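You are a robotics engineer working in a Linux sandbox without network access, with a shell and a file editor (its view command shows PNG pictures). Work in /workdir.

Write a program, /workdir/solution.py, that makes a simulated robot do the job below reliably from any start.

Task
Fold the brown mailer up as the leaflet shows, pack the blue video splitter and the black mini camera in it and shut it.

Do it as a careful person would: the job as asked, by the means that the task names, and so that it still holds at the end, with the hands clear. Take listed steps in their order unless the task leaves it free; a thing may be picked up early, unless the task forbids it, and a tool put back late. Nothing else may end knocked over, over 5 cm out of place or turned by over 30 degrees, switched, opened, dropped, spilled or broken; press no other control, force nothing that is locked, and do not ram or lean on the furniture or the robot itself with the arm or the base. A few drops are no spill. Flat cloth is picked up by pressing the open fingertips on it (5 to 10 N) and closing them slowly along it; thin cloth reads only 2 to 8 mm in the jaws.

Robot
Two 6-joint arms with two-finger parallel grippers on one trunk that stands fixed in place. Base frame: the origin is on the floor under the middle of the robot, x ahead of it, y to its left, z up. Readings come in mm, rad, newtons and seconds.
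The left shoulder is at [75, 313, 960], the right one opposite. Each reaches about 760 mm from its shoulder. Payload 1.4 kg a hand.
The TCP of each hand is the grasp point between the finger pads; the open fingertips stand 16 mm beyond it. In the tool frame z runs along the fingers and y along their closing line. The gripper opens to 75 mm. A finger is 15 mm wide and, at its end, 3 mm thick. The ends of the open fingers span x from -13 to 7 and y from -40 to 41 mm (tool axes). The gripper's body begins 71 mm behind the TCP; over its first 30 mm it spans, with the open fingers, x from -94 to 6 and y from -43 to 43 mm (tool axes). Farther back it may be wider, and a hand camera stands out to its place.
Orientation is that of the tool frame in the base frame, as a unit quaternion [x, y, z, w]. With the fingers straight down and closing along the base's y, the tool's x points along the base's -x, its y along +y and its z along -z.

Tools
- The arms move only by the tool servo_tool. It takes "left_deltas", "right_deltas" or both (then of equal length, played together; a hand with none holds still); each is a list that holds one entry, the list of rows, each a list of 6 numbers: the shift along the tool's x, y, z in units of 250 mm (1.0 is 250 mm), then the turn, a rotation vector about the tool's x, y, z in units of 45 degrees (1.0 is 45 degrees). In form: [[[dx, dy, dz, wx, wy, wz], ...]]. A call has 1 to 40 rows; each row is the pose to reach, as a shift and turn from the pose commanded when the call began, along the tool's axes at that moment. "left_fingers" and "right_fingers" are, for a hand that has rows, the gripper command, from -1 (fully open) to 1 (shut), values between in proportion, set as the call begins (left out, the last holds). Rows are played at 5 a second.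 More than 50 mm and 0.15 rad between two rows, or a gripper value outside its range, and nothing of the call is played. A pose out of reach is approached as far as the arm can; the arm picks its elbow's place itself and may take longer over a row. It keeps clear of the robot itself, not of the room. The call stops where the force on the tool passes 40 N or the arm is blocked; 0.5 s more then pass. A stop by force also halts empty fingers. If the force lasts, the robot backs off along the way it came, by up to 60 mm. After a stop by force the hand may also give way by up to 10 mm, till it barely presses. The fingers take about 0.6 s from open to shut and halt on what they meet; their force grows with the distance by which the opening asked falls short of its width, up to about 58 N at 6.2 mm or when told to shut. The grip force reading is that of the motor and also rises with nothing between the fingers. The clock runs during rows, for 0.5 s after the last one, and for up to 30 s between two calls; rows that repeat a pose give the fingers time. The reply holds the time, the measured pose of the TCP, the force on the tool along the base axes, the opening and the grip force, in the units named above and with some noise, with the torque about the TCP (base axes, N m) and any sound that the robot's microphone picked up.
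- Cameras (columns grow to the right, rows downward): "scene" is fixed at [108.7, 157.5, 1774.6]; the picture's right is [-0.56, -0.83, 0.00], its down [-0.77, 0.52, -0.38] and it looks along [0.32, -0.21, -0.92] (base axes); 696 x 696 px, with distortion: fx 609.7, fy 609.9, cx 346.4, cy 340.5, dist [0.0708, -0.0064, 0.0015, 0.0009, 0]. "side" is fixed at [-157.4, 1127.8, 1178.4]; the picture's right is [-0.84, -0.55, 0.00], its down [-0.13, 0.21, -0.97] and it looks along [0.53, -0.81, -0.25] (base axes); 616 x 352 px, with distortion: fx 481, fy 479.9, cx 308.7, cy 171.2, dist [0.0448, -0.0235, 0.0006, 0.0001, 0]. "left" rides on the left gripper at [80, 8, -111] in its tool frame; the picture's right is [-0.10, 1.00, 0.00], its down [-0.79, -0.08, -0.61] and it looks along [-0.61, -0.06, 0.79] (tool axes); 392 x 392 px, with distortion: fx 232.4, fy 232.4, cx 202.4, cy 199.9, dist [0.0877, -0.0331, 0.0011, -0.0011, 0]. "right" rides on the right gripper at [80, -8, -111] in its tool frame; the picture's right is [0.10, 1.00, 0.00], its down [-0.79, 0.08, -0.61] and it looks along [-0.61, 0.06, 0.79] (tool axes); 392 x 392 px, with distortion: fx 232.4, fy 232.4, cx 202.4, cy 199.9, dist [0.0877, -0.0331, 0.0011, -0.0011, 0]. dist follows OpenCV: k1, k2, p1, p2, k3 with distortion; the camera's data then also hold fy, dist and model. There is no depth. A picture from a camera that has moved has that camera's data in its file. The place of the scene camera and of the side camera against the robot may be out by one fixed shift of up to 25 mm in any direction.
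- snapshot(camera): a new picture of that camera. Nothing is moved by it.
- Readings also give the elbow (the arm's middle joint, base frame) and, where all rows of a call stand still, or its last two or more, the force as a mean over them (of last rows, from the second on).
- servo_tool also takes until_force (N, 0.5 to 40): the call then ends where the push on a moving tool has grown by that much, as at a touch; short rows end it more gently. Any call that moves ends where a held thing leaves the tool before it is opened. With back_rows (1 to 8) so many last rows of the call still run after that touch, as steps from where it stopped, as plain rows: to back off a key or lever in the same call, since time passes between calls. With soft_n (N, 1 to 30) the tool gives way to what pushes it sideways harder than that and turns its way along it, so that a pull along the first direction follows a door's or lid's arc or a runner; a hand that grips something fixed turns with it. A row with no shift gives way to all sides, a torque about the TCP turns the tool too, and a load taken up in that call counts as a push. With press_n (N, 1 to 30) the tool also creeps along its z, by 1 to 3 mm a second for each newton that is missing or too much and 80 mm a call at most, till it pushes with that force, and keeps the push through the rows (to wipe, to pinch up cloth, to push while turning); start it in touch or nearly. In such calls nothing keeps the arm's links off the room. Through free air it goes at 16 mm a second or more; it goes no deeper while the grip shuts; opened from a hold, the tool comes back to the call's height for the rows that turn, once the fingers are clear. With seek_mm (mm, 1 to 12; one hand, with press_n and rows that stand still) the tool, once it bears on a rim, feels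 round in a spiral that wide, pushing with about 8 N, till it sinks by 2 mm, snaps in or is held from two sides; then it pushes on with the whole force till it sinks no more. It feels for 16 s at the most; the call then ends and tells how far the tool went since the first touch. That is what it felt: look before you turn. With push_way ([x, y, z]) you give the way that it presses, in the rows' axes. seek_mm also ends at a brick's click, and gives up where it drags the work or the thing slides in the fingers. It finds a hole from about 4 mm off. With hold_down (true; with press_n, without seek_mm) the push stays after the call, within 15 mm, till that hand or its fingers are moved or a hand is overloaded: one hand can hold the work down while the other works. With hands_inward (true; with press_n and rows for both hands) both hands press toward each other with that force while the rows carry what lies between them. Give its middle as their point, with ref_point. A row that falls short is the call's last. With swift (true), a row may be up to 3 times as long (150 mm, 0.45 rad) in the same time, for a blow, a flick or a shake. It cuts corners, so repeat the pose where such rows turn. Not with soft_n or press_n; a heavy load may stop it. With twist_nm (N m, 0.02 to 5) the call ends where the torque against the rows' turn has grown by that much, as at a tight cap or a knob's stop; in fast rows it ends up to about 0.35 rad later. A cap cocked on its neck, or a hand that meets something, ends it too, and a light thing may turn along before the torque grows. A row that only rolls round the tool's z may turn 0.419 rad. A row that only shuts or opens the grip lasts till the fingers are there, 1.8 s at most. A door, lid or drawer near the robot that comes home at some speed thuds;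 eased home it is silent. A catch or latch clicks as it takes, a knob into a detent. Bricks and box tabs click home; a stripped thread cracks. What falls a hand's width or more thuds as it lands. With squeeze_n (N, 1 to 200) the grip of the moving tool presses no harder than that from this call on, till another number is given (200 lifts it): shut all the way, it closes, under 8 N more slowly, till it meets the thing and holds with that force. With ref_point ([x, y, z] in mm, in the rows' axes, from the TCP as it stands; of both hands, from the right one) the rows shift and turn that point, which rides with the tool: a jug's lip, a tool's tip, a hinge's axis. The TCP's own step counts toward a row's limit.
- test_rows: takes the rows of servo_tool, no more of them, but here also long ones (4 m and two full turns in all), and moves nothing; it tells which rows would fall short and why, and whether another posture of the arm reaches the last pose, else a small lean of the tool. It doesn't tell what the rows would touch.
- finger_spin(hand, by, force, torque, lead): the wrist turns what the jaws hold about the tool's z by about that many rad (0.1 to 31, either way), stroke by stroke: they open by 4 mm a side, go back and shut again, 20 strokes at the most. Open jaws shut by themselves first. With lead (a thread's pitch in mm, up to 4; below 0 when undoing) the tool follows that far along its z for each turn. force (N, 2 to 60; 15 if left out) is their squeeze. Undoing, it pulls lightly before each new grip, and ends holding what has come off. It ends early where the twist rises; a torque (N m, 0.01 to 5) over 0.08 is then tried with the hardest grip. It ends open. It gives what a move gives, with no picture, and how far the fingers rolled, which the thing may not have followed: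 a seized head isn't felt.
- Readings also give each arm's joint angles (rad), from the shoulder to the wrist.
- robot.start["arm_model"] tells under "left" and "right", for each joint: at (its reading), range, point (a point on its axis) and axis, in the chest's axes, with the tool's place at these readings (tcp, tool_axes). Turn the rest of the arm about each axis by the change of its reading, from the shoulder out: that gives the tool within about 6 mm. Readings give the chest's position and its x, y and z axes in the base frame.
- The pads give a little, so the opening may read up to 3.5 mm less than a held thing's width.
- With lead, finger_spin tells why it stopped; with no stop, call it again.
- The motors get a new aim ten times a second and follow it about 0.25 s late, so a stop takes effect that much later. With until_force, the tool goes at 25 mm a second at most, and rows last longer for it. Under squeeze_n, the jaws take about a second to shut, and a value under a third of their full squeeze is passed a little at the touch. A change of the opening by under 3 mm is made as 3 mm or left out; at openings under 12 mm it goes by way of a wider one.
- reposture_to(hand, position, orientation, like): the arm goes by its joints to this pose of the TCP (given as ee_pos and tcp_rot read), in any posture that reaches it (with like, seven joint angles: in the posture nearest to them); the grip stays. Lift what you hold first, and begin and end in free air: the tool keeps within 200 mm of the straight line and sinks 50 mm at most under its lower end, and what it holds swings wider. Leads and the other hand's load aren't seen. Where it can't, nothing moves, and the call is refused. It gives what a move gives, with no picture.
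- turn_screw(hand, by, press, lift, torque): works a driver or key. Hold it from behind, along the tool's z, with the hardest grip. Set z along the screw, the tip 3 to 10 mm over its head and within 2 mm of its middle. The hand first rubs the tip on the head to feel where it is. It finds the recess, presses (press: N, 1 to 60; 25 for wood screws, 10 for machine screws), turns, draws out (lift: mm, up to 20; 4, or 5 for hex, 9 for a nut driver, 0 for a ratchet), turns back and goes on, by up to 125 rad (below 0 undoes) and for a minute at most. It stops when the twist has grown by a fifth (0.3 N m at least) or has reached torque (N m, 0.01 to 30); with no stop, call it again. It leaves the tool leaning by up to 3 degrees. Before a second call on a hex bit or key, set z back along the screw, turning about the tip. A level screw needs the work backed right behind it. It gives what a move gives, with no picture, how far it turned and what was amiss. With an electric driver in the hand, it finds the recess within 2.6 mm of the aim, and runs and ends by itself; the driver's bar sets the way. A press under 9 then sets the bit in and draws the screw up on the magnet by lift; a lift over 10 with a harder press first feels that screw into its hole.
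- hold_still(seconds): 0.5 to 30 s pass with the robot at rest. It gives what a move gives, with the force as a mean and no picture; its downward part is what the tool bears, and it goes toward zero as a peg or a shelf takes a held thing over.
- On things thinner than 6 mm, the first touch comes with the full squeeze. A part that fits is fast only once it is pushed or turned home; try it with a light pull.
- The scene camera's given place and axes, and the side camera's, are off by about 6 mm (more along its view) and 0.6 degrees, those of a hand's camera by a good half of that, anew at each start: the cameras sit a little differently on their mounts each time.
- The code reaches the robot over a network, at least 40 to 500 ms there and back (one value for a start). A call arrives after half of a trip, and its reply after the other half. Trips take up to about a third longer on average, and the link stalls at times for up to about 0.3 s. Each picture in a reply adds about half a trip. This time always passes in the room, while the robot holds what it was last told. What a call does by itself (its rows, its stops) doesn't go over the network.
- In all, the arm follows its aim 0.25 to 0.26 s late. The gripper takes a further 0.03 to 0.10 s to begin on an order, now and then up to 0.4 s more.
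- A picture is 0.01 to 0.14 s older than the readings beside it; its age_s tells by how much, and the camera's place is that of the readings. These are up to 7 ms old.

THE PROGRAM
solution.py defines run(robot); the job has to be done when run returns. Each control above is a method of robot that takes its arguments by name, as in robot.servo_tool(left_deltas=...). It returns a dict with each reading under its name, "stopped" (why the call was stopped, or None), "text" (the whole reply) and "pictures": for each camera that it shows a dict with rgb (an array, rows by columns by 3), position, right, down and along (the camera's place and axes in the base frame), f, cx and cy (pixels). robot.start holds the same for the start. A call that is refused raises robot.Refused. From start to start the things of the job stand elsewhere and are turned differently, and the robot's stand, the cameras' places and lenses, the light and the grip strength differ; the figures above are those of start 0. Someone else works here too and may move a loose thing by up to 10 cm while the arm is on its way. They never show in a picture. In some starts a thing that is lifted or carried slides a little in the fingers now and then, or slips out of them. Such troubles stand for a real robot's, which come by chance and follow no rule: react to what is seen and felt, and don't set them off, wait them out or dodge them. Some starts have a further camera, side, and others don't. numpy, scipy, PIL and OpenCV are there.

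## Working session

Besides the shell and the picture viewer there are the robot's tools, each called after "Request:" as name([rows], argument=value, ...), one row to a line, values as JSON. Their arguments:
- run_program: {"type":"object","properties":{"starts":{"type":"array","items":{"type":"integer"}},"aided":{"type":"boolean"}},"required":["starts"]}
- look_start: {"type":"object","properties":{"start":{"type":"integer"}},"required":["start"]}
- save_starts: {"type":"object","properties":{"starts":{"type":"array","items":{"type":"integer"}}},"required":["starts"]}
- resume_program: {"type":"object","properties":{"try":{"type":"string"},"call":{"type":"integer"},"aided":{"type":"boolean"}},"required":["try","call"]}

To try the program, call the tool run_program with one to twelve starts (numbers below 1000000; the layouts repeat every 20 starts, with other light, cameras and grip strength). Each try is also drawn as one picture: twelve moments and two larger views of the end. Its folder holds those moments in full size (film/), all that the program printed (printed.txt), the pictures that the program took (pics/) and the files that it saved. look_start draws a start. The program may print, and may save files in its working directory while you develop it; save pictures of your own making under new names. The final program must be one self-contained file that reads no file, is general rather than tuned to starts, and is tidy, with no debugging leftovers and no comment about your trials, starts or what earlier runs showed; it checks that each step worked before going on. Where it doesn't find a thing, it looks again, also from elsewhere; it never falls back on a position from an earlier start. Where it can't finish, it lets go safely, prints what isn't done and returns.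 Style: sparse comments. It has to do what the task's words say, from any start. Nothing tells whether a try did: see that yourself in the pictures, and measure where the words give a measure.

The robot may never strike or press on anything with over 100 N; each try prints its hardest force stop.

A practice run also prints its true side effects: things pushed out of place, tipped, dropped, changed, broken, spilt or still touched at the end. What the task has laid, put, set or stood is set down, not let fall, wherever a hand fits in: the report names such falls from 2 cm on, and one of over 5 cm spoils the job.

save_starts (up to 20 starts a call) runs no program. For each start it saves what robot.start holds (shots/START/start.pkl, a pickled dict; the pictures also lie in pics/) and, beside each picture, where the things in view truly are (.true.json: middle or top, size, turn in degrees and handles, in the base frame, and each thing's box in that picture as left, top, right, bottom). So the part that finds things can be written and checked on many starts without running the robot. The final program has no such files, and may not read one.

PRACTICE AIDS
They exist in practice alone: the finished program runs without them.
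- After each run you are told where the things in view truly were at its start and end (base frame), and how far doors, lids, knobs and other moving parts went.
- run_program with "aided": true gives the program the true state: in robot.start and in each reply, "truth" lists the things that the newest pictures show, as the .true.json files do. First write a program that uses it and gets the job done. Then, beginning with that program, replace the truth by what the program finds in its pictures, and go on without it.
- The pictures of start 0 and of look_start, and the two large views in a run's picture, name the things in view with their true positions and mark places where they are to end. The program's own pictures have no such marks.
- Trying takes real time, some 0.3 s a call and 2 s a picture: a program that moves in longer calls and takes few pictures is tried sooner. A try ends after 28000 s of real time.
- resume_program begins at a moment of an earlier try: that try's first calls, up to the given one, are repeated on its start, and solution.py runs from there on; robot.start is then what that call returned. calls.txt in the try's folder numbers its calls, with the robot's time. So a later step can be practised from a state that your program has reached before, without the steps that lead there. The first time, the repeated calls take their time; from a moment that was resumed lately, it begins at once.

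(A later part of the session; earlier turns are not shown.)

View /workdir/v/a.png

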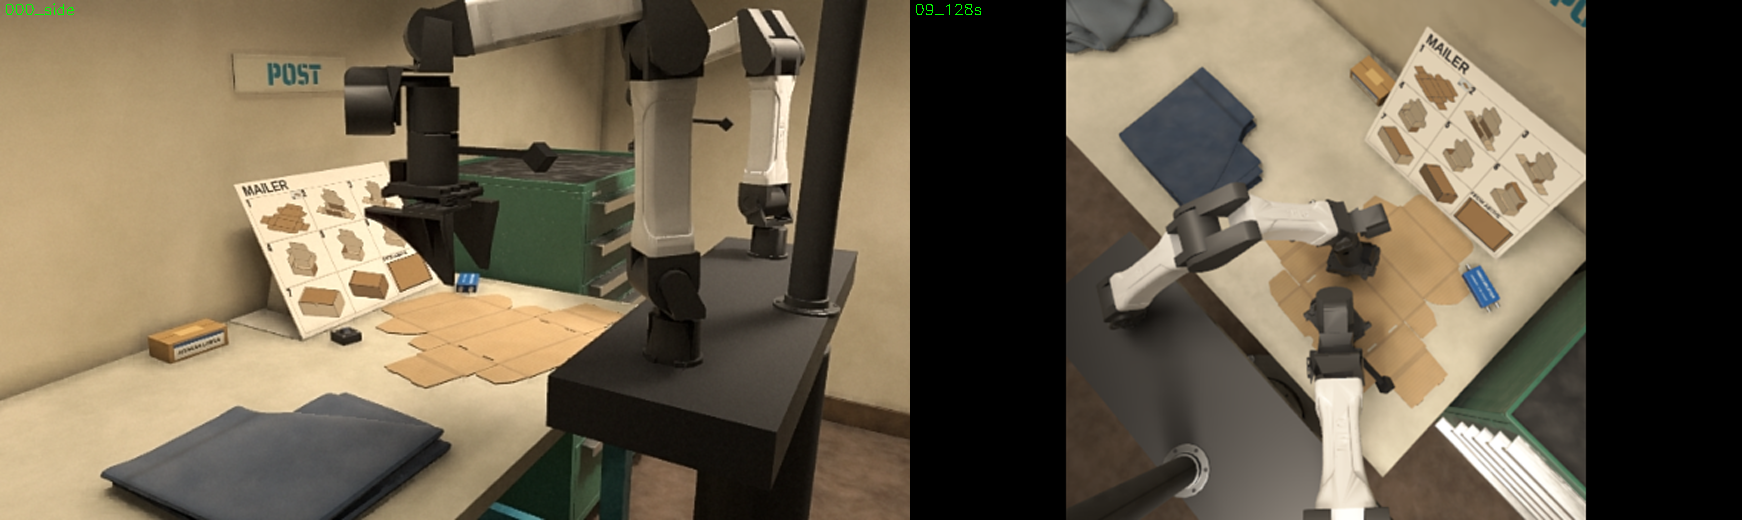

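```bash
cd /workdir/dev; ls -la; cat build.sh; cat p0_head.py p1_arm.py
```

```text
total 176
drwxr-xr-x 2 agent agent  4096 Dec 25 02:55 .
drwxr-xr-x 8 agent agent  4096 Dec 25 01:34 ..
-rw-r--r-- 1 agent agent   616 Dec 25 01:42 a.py
-rw-r--r-- 1 agent agent  3734 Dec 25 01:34 base0.py
-rw-r--r-- 1 agent agent    85 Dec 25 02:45 build.sh
-rw-r--r-- 1 agent agent  4832 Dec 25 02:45 dbg.py
-rw-r--r-- 1 agent agent  3467 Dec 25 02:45 dry.py
-rw-r--r-- 1 agent agent  1007 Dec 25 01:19 e1.py
-rw-r--r-- 1 agent agent  1003 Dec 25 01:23 e2.py
-rw-r--r-- 1 agent agent  1837 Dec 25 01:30 e3.py
-rw-r--r-- 1 agent agent  1097 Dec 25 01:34 e4.py
-rw-r--r-- 1 agent agent  1802 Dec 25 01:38 e5.py
-rw-r--r-- 1 agent agent  1710 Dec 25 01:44 e6.py
-rw-r--r-- 1 agent agent  3538 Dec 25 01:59 e7.py
-rw-r--r-- 1 agent agent  1078 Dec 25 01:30 kin.py
-rw-r--r-- 1 agent agent  1724 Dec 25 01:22 lib.py
-rw-r--r-- 1 agent agent   552 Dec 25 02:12 m1.py
-rw-r--r-- 1 agent agent  3839 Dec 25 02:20 m2.py
-rw-r--r-- 1 agent agent  1330 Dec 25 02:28 m3.py
-rw-r--r-- 1 agent agent  2514 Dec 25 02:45 m4.py
-rw-r--r-- 1 agent agent   668 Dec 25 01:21 mont.py
-rw-r--r-- 1 agent agent   843 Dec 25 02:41 p0_head.py
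-rw-r--r-- 1 agent agent  6488 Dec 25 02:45 p1_arm.py
-rw-r--r-- 1 agent agent 15112 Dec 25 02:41 p2_eye.py
-rw-r--r-- 1 agent agent  4048 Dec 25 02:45 p3_base.py
-rw-r--r-- 1 agent agent  9476 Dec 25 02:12 p3_job.py
-rw-r--r-- 1 agent agent  9476 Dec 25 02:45 p3_old.py
-rw-r--r-- 1 agent agent   964 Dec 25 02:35 t1.py
-rw-r--r-- 1 agent agent  1026 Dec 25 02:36 t2.py
-rw-r--r-- 1 agent agent  2854 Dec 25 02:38 t3.py
-rw-r--r-- 1 agent agent  1713 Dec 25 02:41 t4.py
-rw-r--r-- 1 agent agent  1539 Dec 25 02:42 t5.py
-rw-r--r-- 1 agent agent   879 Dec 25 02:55 t6.py
-rw-r--r-- 1 agent agent  1584 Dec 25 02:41 vt.py
-rw-r--r-- 1 agent agent  1582 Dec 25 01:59 x0.py
cd /workdir/dev; cat p0_head.py p1_arm.py p2_eye.py p3_base.py "$@" > ../solution.py
from collections import namedtuple

import cv2
import numpy as np
from scipy.optimize import least_squares
from scipy.spatial.transform import Rotation as Rot

HANDS = ('left', 'right')
SIGN = {'left': 1, 'right': -1}
DOWN = np.diag([-1., 1, -1])
TIP = np.array([0., 0, 16])


class Failed(Exception):
    pass


def vec(*a):
    return np.array(a, float)


def ex(w):
    return Rot.from_rotvec(w).as_matrix()


def rv(R):
    return Rot.from_matrix(R).as_rotvec()


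def rx(a):
    c, s = np.cos(np.radians(a)), np.sin(np.radians(a))
    return np.array([[1, 0, 0], [0, c, -s], [0, s, c]])


def ry(a):
    c, s = np.cos(np.radians(a)), np.sin(np.radians(a))
    return np.array([[c, 0, s], [0, 1, 0], [-s, 0, c]])


def rz(a):
    c, s = np.cos(np.radians(a)), np.sin(np.radians(a))
    return np.array([[c, -s, 0], [s, c, 0], [0, 0, 1]])


# ---------------------------------------------------------------- arms

LOW = vec(-2.583, -1.536, 0.035, -1.536, 0.035, -2.059)
HIGH = vec(3.019, 2.059, 3.054, 1.536, 3.107, 2.059)
STIFF = vec(80, 80, 80, 10, 10, 10) * 1000           # N mm per rad
DEAD = np.radians([.25, .72, .48, .4, .3, .33])      # joint friction, as an angle
WRIST = vec(-44, 0, -166.3)


def fk(hand, q):
    """Fingertip, orientation, joint points and joint axes."""
    s, d = SIGN[hand], np.degrees(q)
    foot = vec(60, 300 * s, 960)
    R = rz(-s * d[0])
    across, shoulder = R[:, 1], foot + R @ (20, 0, 0)
    R = R @ ry(d[1])
    elbow = shoulder + R @ (0, 0, 264)
    R = R @ ry(d[2] - 90)
    knuckle = elbow + R @ (245, 0, 60)
    R = R @ ry(d[3] - 90)
    wrist, fifth = knuckle + R @ (0, 0, -74), s * R[:, 0]
    R = R @ rx(s * (d[4] - 90)) @ rz(s * d[5])
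    axes = np.array([(0, 0, -s), across, across, across, fifth, s * R[:, 2]])
    R = R @ DOWN
    return wrist + R @ (TIP - WRIST), R, np.array([foot, shoulder, elbow, knuckle, wrist, wrist]), axes


def ik(hand, tip, R):
    """Joint angles and how far they stay from their ends (rad)."""
    s = SIGN[hand]
    w = tip + R @ (WRIST - TIP) - (60, 300 * s, 960)
    azimuth = np.arctan2(w[1], w[0])
    M = rz(-np.degrees(azimuth)) @ R @ DOWN
    pitch, yaw, roll = np.arctan2(M[0, 2], M[2, 2]), -np.arcsin(np.clip(M[1, 2], -1, 1)), np.arctan2(M[1, 0], M[1, 1])
    x, z = np.hypot(w[0], w[1]) - 20 + 74 * np.sin(pitch), w[2] + 74 * np.cos(pitch)
    fore = np.hypot(245, 60)
    c = (x * x + z * z - 264 ** 2 - fore ** 2) / (2 * 264 * fore)
    bend = np.arccos(np.clip(c, -1, 1))
    q2 = np.arctan2(x, z) - np.arctan2(fore * np.sin(bend), 264 + fore * np.cos(bend))
    q3 = bend + np.arctan2(60, 245)
    q = vec(-s * azimuth, q2, q3, pitch + np.pi - q2 - q3, np.pi / 2 + s * yaw, s * roll)
    return q, min((q - LOW).min(), (HIGH - q).min(), (1 - c) * 5)


def jacobian(hand, q):
    tip, _, points, axes = fk(hand, q)
    return np.cross(axes, tip - points).T


class Arm:
    """One arm: turns wanted fingertip poses and pushes into commands for its soft joints."""

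    def __init__(self, hand, reply):
        self.hand, self.offset, self.slack = hand, np.zeros(6), np.zeros(3)
        self.read(reply)
        self.sync()

    def pose(self, q):
        tip, R = fk(self.hand, q + self.offset)[:2]
        return tip + self.slack, R

    def read(self, reply):
        R = Rot.from_quat(reply[self.hand + '_tcp_rot']).as_matrix()
        self.q = ik(self.hand, np.array(reply[self.hand + '_ee_pos']) + R @ TIP, R)[0]
        self.tip, self.R = self.pose(self.q)
        self.force = np.array(reply[self.hand + '_ft_force'], float)
        self.width = reply[self.hand + '_gripper_width']

    def sync(self):
        self.sent = fk(self.hand, self.q)[:2]
        self.aim = (self.tip, self.R, np.zeros(3))
        self.q_aim, self.drag = self.q, np.zeros(6)

    def correct(self, error):
        self.offset, self.slack = np.radians(error[:6]), error[6:9].copy()
        self.tip, self.R = self.pose(self.q)
        self.aim = (*self.pose(self.q_aim), self.aim[2])

    def plan(self, way, step, turn):
        """Wanted (tip, R, push) for every row."""
        rows, (p0, R0, f0) = [], self.aim
        for p, R, f, *own in way:
            w = rv(R0.T @ R)
            n = max(np.linalg.norm(p - p0) / (own[0] if own else step), np.linalg.norm(w) / turn,
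                    np.linalg.norm(f - f0) / 5, 1)
            n = int(np.ceil(n - 1e-3))
            rows += [(p0 + (p - p0) * k / n, R0 @ ex(w * k / n), f0 + (f - f0) * k / n) for k in range(1, n + 1)]
            p0, R0, f0 = p, R, f
        return rows

    def command(self, row):
        q = ik(self.hand, row[0] - self.slack, row[1])[0] - self.offset
        self.drag = np.clip(self.drag + (q - self.q_aim) / np.radians(.15), -1, 1)
        self.aim, self.q_aim = row, q
        q = q + DEAD * self.drag + jacobian(self.hand, q).T @ row[2] / STIFF
        return fk(self.hand, np.clip(q, LOW + .02, HIGH - .02))[:2]

    def delta(self, pose, since):
        (p, R), (p0, R0) = pose, since
        return np.r_[R0.T @ (p - R @ TIP - p0 + R0 @ TIP) / 250, rv(R0.T @ R) / (np.pi / 4)]


class Body:
    def __init__(self, robot):
        self.robot, self.reply = robot, robot.start
        self.arm = {h: Arm(h, robot.start) for h in HANDS}
        self.heard = ''

    def take(self, reply):
        self.reply = reply
        for arm in self.arm.values():
            arm.read(reply)

    def move(self, ways, jaws=None, step=42, turn=.12, rest=0, **options):
        """Plays ways of (tip, R, push) for one hand or both; False if cut short."""
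        ways = dict(ways)
        for h in jaws or {}:
            ways.setdefault(h, [self.arm[h].aim])
        rows = {h: self.arm[h].plan(way, step, turn) for h, way in ways.items()}
        count = max(map(len, rows.values())) + rest
        poses = {h: [self.arm[h].command(r[min(k, len(r) - 1)]) for k in range(count)] for h, r in rows.items()}
        played, last = [], {h: self.arm[h].sent for h in poses}
        for k in range(count):
            now = {h: poses[h][k] for h in poses}
            d = np.array([self.arm[h].delta(now[h], last[h]) for h in now])
            n = int(max(np.linalg.norm(d[:, :3], axis=1).max() / .19, np.linalg.norm(d[:, 3:], axis=1).max() / .18)) + 1
            played += [{h: (last[h][0] + (now[h][0] - last[h][0]) * j / n,
                            last[h][1] @ ex(rv(last[h][1].T @ now[h][1]) * j / n)) for h in now} for j in range(1, n + 1)]
            last = now
        for k in range(0, len(played), 40):
            part, args = played[k:k + 40], dict(options)
            for h in poses:
                arm = self.arm[h]
                args[h + '_deltas'] = [[arm.delta(row[h], arm.sent).tolist() for row in part]]
                if jaws and h in jaws:
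                    args[h + '_fingers'] = float(np.clip(1 - jaws[h] / 37.5, -1, 1))
                arm.sent = part[-1][h]
            self.take(self.robot.servo_tool(**args))
            self.heard += self.reply['text']
            if self.reply['stopped'] or 'out of reach' in self.reply['text']:
                for h in poses:
                    self.arm[h].sync()
                return False
        return True

    def wait(self, seconds):
        self.take(self.robot.hold_still(seconds=seconds))

    def look(self, camera):
        return self.robot.snapshot(camera=camera)['pictures'][camera]
```

```bash
cd /workdir/dev; cat p2_eye.py p3_base.py
```

```text
# ---------------------------------------------------------------- the mailer's shape

U, V, Z = np.eye(3)
TABLE, CARD = 740., 3.


def blank():
    """Each panel: parent, the way it lies from its crease, and its outline, which begins with that crease."""
    wall = lambda s: [(-105, 59 * s), (105, 59 * s), (105, 127 * s), (-105, 127 * s)]
    corner = [(92, 285), (89.5, 293.5), (84, 300), (75, 303)]
    panels = {'base': (None, V, [(-108.5, -59), (108.5, -59), (108.5, 59), (-108.5, 59)]),
              'front': ('base', -V, wall(-1)), 'back': ('base', V, wall(1)),
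              'lid': ('back', V, [(-97, 127), (97, 127), (97, 241.3), (-97, 241.3)]),
              'flap': ('lid', V, [(-92, 241.3), (92, 241.3)] + corner + [(-u, v) for u, v in corner[::-1]])}
    for h, s in (('left', -1), ('right', 1)):
        put = lambda points, t=1: [(u * s, v * t) for u, v in points]
        ear = [(105, 125.5), (105, 62), (155, 62), (159, 66), (159, 110), (133, 124)]
        panels[h + ' front ear'] = ('front', s * U, put(ear, -1))
        panels[h + ' back ear'] = ('back', s * U, put(ear))
        panels[h + ' wing'] = ('lid', s * U, put([(97, 235), (97, 130), (112, 133), (128, 143), (143, 158.5), (156, 179), (156, 214)]))
        panels[h + ' outer'] = ('base', s * U, put([(108.5, 59.4), (108.5, -59.4), (176.3, -59.4), (176.3, 59.4)]))
        panels[h + ' top'] = (h + ' outer', s * U, put([(176.3, 55), (176.3, -55), (183.1, -55), (183.1, 55)]))
        panels[h + ' inner'] = (h + ' top', s * U, put([(183.1, 55), (183.1, -55), (249.5, -54), (249.5, 54)]))
    return {k: (parent, way, np.array([(u, v, CARD / 2) for u, v in outline])) for k, (parent, way, outline) in panels.items()}


PANELS = blank()
NAMES = list(PANELS)
SLOTS = [np.array([(s * u, t * v, CARD / 2) for u, v in ((99.5, 20), (104, 20), (104, 43), (99.5, 43))])
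         for s in (-1, 1) for t in (-1, 1)]


def hinged(folds):
    """Turn and shift of each panel from its place in the flat blank."""
    poses = {}
    for a, (name, (parent, way, outline)) in zip(folds, PANELS.items()):
        R, t = poses[parent] if parent else (np.eye(3), np.zeros(3))
        fold = rx(a * way[1]) if way[1] else ry(-a * way[0])
        poses[name] = R @ fold, t + R @ (outline[0] - fold @ outline[0])
    return np.array([p[0] for p in poses.values()]), np.array([p[1] for p in poses.values()])


def sides(outline):
    """Start, end and outward normal of each side of a convex outline."""
    a, b = outline, np.roll(outline, -1, 0)
    n = np.cross(b - a, Z) / np.linalg.norm(b - a, axis=1)[:, None]
    return a, b, n * np.sign(((a - outline.mean(0)) * n).sum(1))[:, None]


def inside(outline, points, margin=0.):
    a, _, n = sides(outline)
    return (points @ n.T - (a * n).sum(1)).max(-1) < margin


def marks(gap=5.):
    """Points along all edges: panel, place, outward normal, and the panel that folds there (-1 on a cut edge)."""
    rows = []
    for k, (name, (parent, _, outline)) in enumerate(PANELS.items()):
        for shape, sign in [(outline, 1)] + [(slot, -1) for slot in SLOTS if not parent]:
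            for a, b, n in zip(*sides(shape)):
                count = round(np.linalg.norm(b - a) / gap)
                for p in a + (b - a) * (np.arange(count)[:, None] + .5) / max(count, 1):
                    joined = [j for j, other in enumerate(PANELS.values()) if j != k and inside(other[2], p + .5 * n)]
                    if not (name == 'front' and abs(p[0]) < 12 and p[1] < -100):
                        rows.append((k, p, sign * n, max(k, joined[0]) if joined else -1))
    return [np.array(column) for column in zip(*rows)]


OWNER, PLACE, OUTWARD, CREASE = marks()


# ---------------------------------------------------------------- seeing

class View:
    """A picture and the camera that took it."""

    def __init__(self, picture):
        self.eye = np.array(picture['position'], float)
        self.axes = Rot.from_matrix(np.array([picture[k] for k in ('right', 'down', 'along')]).T).as_matrix()
        self.focal, self.middle = vec(picture['f'], picture.get('fy', picture['f'])), vec(picture['cx'], picture['cy'])
        self.dist = np.array(picture.get('dist', [0] * 5), float)
        self.rgb = cv2.GaussianBlur(picture['rgb'].astype(np.float32), (0, 0), .7)
        self.size = vec(*self.rgb.shape[1::-1])
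        self.light = np.log(self.rgb.mean(2) + 8)
        self.warm = np.log((self.rgb[..., 0] + 8) / (self.rgb[..., 2] + 8))
        top = self.rgb.max(2)
        self.dark = top < .3 * np.percentile(top, 92)
        solid = cv2.morphologyEx(self.dark.astype(np.uint8), cv2.MORPH_OPEN, np.ones((7, 7)))
        self.hidden = cv2.dilate(solid, np.ones((9, 9))).astype(np.float32)
        self.tone = np.percentile(self.warm[self.hidden == 0], 85)

    def project(self, points, eye=None, axes=None):
        d = (points - (self.eye if eye is None else eye)) @ (self.axes if axes is None else axes)
        depth = np.maximum(d[..., 2], .3 * np.linalg.norm(d, axis=-1))
        x, y = d[..., 0] / depth, d[..., 1] / depth
        k1, k2, p1, p2 = self.dist[:4]
        r = np.minimum(x * x + y * y, 1.8)
        s = 1 + k1 * r + k2 * r * r
        return self.middle + self.focal * np.stack([x * s + 2 * p1 * x * y + p2 * (r + 2 * x * x),
                                                    y * s + p1 * (r + 2 * y * y) + 2 * p2 * x * y], -1)

    def sample(self, image, pixels, border=0):
        p = pixels.astype(np.float32)
        return cv2.remap(image, p[..., 0], p[..., 1], cv2.INTER_LINEAR, borderValue=border)

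    def fingertip(self, guess):
        x, y = int(guess[0]) - 16, int(guess[1]) - 14
        patch = cv2.resize(self.rgb[y:y + 36, x:x + 33].max(2), None, fx=4, fy=4, interpolation=cv2.INTER_CUBIC)
        mask = (patch < np.percentile(patch, (8, 70)).mean()).astype(np.uint8)
        mask = cv2.morphologyEx(mask, cv2.MORPH_OPEN, cv2.getStructuringElement(cv2.MORPH_ELLIPSE, (13, 13)))
        count, label = cv2.connectedComponents(mask)
        rows, columns = np.nonzero(label == np.bincount(label[-1], minlength=count + 1)[1:].argmax() + 1)
        near = (rows > rows.min(initial=999) + 4) & (rows < rows.min(initial=999) + 16)
        return vec(x + (columns[near].mean() + .5) / 4 - .5, y + rows.min() / 4 - .5) if near.any() else vec(0, 0)

    def edges(self, folds, eye, axes):
        """The marks in sight from eye, in the mailer's frame, and what lies round each."""
        R, t = hinged(folds)
        face = np.sign(((eye - t) * R[:, :, 2]).sum(1) - CARD / 2)
        flat = PLACE + Z * CARD / 2 * face[OWNER, None]
        points = np.einsum('nij,nj->ni', R[OWNER], flat) + t[OWNER]
        outward = np.einsum('nij,nj->ni', R[OWNER], OUTWARD)
        sight = points - eye
        far = np.linalg.norm(sight, axis=1)
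        pixels = self.project(points, eye, axes)
        k = np.flatnonzero((np.abs(np.r_[folds, 90])[CREASE] > 35) & (np.abs((sight * R[OWNER, :, 2]).sum(1)) > .1 * far)
                           & ((pixels > 4) & (pixels < self.size - 5)).all(1))
        covered, backed = np.zeros((2, len(k)), bool)
        rays = np.array([sight[k] + 2.5 * outward[k], sight[k] - 2.5 * outward[k]])
        for j, (_, _, outline) in enumerate(PANELS.values()):
            origin, way = (eye - t[j]) @ R[j], rays @ R[j]
            s = (CARD / 2 - origin[2]) / np.where(np.abs(way[..., 2]) < 1e-6, 1e-6, way[..., 2])
            hit = inside(outline, origin + s[..., None] * way) & (OWNER[k] != j) & (s > 0)
            covered |= hit[1] & (s[1] < 1) | hit[0] & (s[0] < 1 - 8 / far[k])
            backed |= hit[0]
        k, backed = k[~covered], backed[~covered]
        along = self.project(points[k] + np.cross(R[OWNER[k], :, 2], outward[k]), eye, axes) - pixels[k]
        normal = along[:, ::-1] * (1, -1) / (np.linalg.norm(along, axis=1)[:, None] + 1e-9)
        normal *= np.sign(((self.project(points[k] + outward[k], eye, axes) - pixels[k]) * normal).sum(1))[:, None]
        cut = (CREASE[k] < 0) & ((sight[k] * outward[k]).sum(1) < -.15 * far[k])
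        return Edges(k, flat[k], points[k], pixels[k], normal, backed, cut)

    def response(self, edges, span):
        """How much each place along each mark's normal looks like the end of a card face."""
        steps = np.arange(-span - 2, span + 2.1, .5)
        line = edges.pixels[:, None] + steps[:, None] * edges.normal[:, None]
        side = edges.normal[:, None, ::-1] * (1, -1)
        light, warm = (sum(self.sample(image, line + k * side) for k in (-1.2, 0, 1.2)) / 3 for image in (self.light, self.warm))
        dim, pale = light[:, 1:-7] - light[:, 7:-1], warm[:, 1:-7] - warm[:, 7:-1]
        brown = np.clip((np.maximum(warm[:, :-8], warm[:, 1:-7]) - self.tone + .42) / .2, 0, 1)
        value = np.where(edges.cut[:, None], np.maximum(dim, 0) / .5 + pale / .6,
                         np.where(edges.backed[:, None], np.abs(dim) / .25, pale / .3))
        clear = self.sample(self.hidden, line, 1) < .1
        clear = clear[:, :-8] & clear[:, 8:]
        return steps[4:-4], np.tanh(np.maximum(value, 0)) * brown * clear, clear


Edges = namedtuple('Edges', 'number flat points pixels normal backed cut')
POSE, FOLDS = slice(0, 3), slice(33, 33 + len(NAMES))
ERRORS = {'scene': slice(3, 9), 'left': slice(9, 21), 'right': slice(21, 33)}
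SLACK = vec(1.5, 1.5, 1.5, .4, .4, .4)


class Belief:
    """The mailer's place and folds, and the errors of the scene camera and the arms, with their covariance."""

    def __init__(self):
        arm = np.r_[.8, 1.2, 1.5, 2.2, 1.8, 2.5, SLACK]
        self.P = np.diag(np.r_[9, 9, 3, 14, 14, 16, .8, .8, .8, arm, arm, np.full(len(NAMES), .1)] ** 2)
        self.x = np.zeros(len(self.P))
        self.mount = {h: vec(80, 8 * SIGN[h], -111) for h in HANDS}

    def frame(self, x=None):
        x = self.x if x is None else x
        return vec(x[0], x[1], TABLE), rz(x[2])

    def fold(self, name):
        return self.x[FOLDS][NAMES.index(name)]

    def expect(self, folds, doubt=6):
        for name, angle in folds.items():
            self.reset(FOLDS.start + NAMES.index(name), angle, doubt)

    def reset(self, k, value, doubt):
        self.x[k], self.P[k], self.P[:, k] = value, 0, 0
        self.P[k, k] = np.diag(doubt ** 2) if isinstance(k, slice) else doubt ** 2

    def stir(self, shift, turn):
        self.P[POSE, POSE] += np.diag(vec(shift, shift, turn) ** 2)

    def camera(self, view, name, q, x):
        """The camera's place and axes in the base frame."""
        error = x[ERRORS[name]]
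        tilt = ex(np.radians(error[-3:]))
        if name == 'scene':
            return view.eye + error[:3], tilt @ view.axes
        tip, R = fk(name, q + np.radians(error[:6]))[:2]
        return tip + error[6:9] + tilt @ R @ (self.mount[name] - TIP), tilt @ R @ fk(name, q)[1].T @ view.axes

    def relative(self, view, name, q, x):
        (origin, turn), (eye, axes) = self.frame(x), self.camera(view, name, q, x)
        return turn.T @ (eye - origin), turn.T @ axes

    def gauge(self, view, h, q, width):
        """Finds where a hand's camera sits from its open fingertips."""
        axes = fk(h, q)[1].T @ view.axes
        tips = np.array([(6.6, s * (width / 2 + 1.9), 16) for s in (-1, 1)])
        seen = np.array([view.fingertip(p) for p in view.project(tips, self.mount[h], axes)])
        found = least_squares(lambda eye: (view.project(tips, eye, axes) - seen).ravel(), self.mount[h])
        good = np.abs(found.fun).max() < 1 and np.linalg.norm(found.x - self.mount[h]) < 14
        if good:
            self.mount[h] = found.x
        return good

    def match(self, view, name, q, x):
        """Fits the edges from the guess x: the state, its covariance, and which marks were found and which in the open."""
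        used = np.r_[POSE, ERRORS[name], FOLDS]
        prior, P = np.linalg.inv(self.P), self.P

        def image(x, edges):
            R, t = hinged(x[FOLDS])
            k = OWNER[edges.number]
            return view.project(np.einsum('nij,nj->ni', R[k], edges.flat) + t[k], *self.relative(view, name, q, x))

        for share in (1, .55, .3, .15, .08):
            edges = view.edges(x[FOLDS], *self.relative(view, name, q, x))
            if len(edges.number) < 12:
                return self.x, self.P, edges.number[:0], edges.number
            J = np.zeros((len(edges.number), len(x)))
            for k in used:
                J[:, k] = ((image(x + np.eye(len(x))[k] * .01, edges) - edges.pixels) * edges.normal).sum(1) * 100
            doubt = np.clip(np.sqrt(((J @ self.P) * J).sum(1)), 0, 14) * share
            steps, value, clear = view.response(edges, int(2 * doubt.max()) + 3)
            move = np.zeros(len(x))
            for narrow in (1.2, .9, .7, .55, .45):
                width = np.hypot(doubt * narrow, 1.1)
                like = value ** 3 * np.exp(-.5 * ((steps - (J @ move)[:, None]) / width[:, None]) ** 2)
                total = like.sum(1)
                weight = .3 * total / (total + .25) / (1.8 + .15 * width ** 2)
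                P = np.linalg.inv(prior + J.T @ (J * weight[:, None]))
                move = P @ (J.T @ (weight * (like * steps).sum(1) / (total + 1e-9)) + prior @ (self.x - x))
            x = x + move
        near = np.abs(steps - (J @ move)[:, None]) <= 1.5
        return x, P, edges.number[(value * near).max(1) > .35], edges.number[(clear & near).any(1)]

    def sweep(self, view, name, q, shift, turn, best=3):
        """The likeliest places of the mailer within this shift and turn of the believed one."""
        edges = view.edges(self.x[FOLDS], *self.relative(view, name, q, self.x))
        keep = np.flatnonzero(~edges.backed)
        keep = keep[::len(keep) // 130 + 1]
        if len(keep) < 10:
            return []
        eye, axes = self.camera(view, name, q, self.x)
        step = max(shift / 22, 3)
        scale = view.focal[0] / np.linalg.norm(eye - self.frame()[0]) * step
        warm = cv2.GaussianBlur(np.clip(view.warm, view.tone - .4, view.tone), (0, 0), max(scale * .5, 1))
        grid = np.arange(-shift, shift + 1, step)
        shifts = np.stack(np.meshgrid(grid, grid, [0]), -1).reshape(-1, 3)
        guesses = []
        for a in np.arange(-turn, turn + .1, step / 2.5):
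            points = edges.points[keep] @ rz(self.x[2] + a).T + self.frame()[0]
            pixels = view.project(points + shifts[:, None], eye, axes)
            c, s = np.cos(np.radians(a)), np.sin(np.radians(a))
            across = edges.normal[keep] @ vec((c, -s), (s, c)) * (scale * .8 + 1)
            step_down = view.sample(warm, pixels - across) - view.sample(warm, pixels + across)
            score = (np.clip(step_down, -.1, .3) * (view.sample(view.hidden, pixels, 1) < .5)).sum(1)
            guesses.append((score.max(), *shifts[score.argmax(), :2], a))
        chosen = []
        for _, *move in sorted(guesses, reverse=True):
            if all(np.abs((np.array(move) - other) * (1, 1, 2.5)).max() > 2.5 * step for other in chosen):
                chosen.append(np.array(move))
        return [self.x + np.r_[move, np.zeros(len(self.x) - 3)] for move in chosen[:best]]


# ---------------------------------------------------------------- looking and moving in the mailer's frame

SIDE = {'left': -1, 'right': 1}
OTHER = {'left': 'right', 'right': 'left'}
NONE = np.zeros(3)


def stance(h, yaw=0, front=0, out=0):
    """Hand orientation in the mailer's frame: camera turned outward, hand leaning to the front and outward."""
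    s = SIDE[h]
    return ry(s * out) @ rx(front) @ rz(s * yaw - 90) @ np.diag([1., -1, -1])


def spoke(way, angle):
    return way * np.cos(np.radians(angle)) + Z * np.sin(np.radians(angle))


class Worker:
    def __init__(self, robot):
        self.body, self.belief = Body(robot), Belief()
        self.arm = self.body.arm

    def world(self, p, O, f=NONE, *own):
        origin, turn = self.belief.frame()
        return (origin + turn @ np.array(p, float), turn @ O, turn @ np.array(f, float), *own)

    def local(self, p):
        origin, turn = self.belief.frame()
        return (p - origin) @ turn

    def tip(self, h):
        return self.local(self.arm[h].tip)

    def aim(self, h):
        return self.local(self.arm[h].aim[0]), self.belief.frame()[1].T @ self.arm[h].aim[1]

    def go(self, ways, jaws=None, **options):
        return self.body.move({h: [self.world(*w) for w in way] for h, way in ways.items()}, jaws, **options)

    def lean(self, h, points, yaw=0, out=0, least=0):
        """The least lean to the front at which the hand reaches all these points."""
        margin = lambda front: min(ik(h, *self.world(p, stance(h, yaw, front, out))[:2])[1] for p in points)
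        leans = range(least, 56, 4)
        return next((a for a in leans if margin(a) > .12), max(leans, key=margin))

    def up(self, h, z=100):
        p, O = self.aim(h)
        return [((p[0], p[1], max(z, p[2])), O)]

    def see(self, name, shift=0, turn=0, view=None):
        """Takes a picture and fits the mailer to it, allowing for this much shift and turn."""
        belief = self.belief
        view = view or View(self.body.look(name))
        q = self.arm[name].q if name in HANDS else None
        if name in HANDS:
            belief.reset(slice(ERRORS[name].stop - 6, ERRORS[name].stop), 0, SLACK)
        belief.stir(min(shift, 6) + .5, min(turn, 3) + .3)
        good = lambda fit: len(fit[2]) > max(30, .55 * len(fit[3]))
        fit = belief.match(view, name, q, belief.x)
        if not good(fit) or shift > 6:
            kept, spread = belief.x, belief.P.copy()
            belief.stir(8, 3)
            for guess in belief.sweep(view, name, q, max(shift, 40), max(turn, 14)):
                belief.x = guess
                fit = max(fit, belief.match(view, name, q, guess), key=lambda f: len(f[2]) - 8 * (f is not fit))
            belief.x, belief.P = kept, spread
        self.last = (view, name, q, fit)
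        if good(fit):
            belief.x, belief.P = fit[:2]
            for h in HANDS:
                self.arm[h].correct(belief.x[ERRORS[h]])
        return good(fit)

    def survey(self):
        spot = lambda x, y, z=1000: (vec(x, y, z), DOWN, NONE)
        self.body.move({h: [spot(min(arm.tip[0], 250), arm.tip[1]), spot(235, 290 * SIGN[h])] for h, arm in self.arm.items()},
                       {h: 75 for h in HANDS})
        self.belief.reset(POSE, (370, 0, -90), vec(30, 30, 5))
        if not self.see('scene', 180, 60):
            raise Failed('the mailer was not found')
        for h in HANDS:
            s = SIDE[h]
            self.body.move({h: [spot(250, 200 * SIGN[h])]})
            O = stance(h, 0, self.lean(h, [(85 * s, 15, 150)]), 0)
            self.go({h: [((85 * s, 15, 150), O)]}, rest=1)
            view = View(self.body.look(h))
            self.belief.gauge(view, h, self.arm[h].q, self.arm[h].width)
            self.see(h, view=view)
            if h == 'left':
                self.go({h: [((-150, 30, 150), stance(h, 0, 10, 5))]})

    def press_way(self, h, u, v, O, force=18, z=100):
        return self.up(h, z) + [((u, v, z), O), ((u, v, 22), O), ((u, v, 6), O, NONE, 8), ((u, v, 3), O, -force * Z, 8)]
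```

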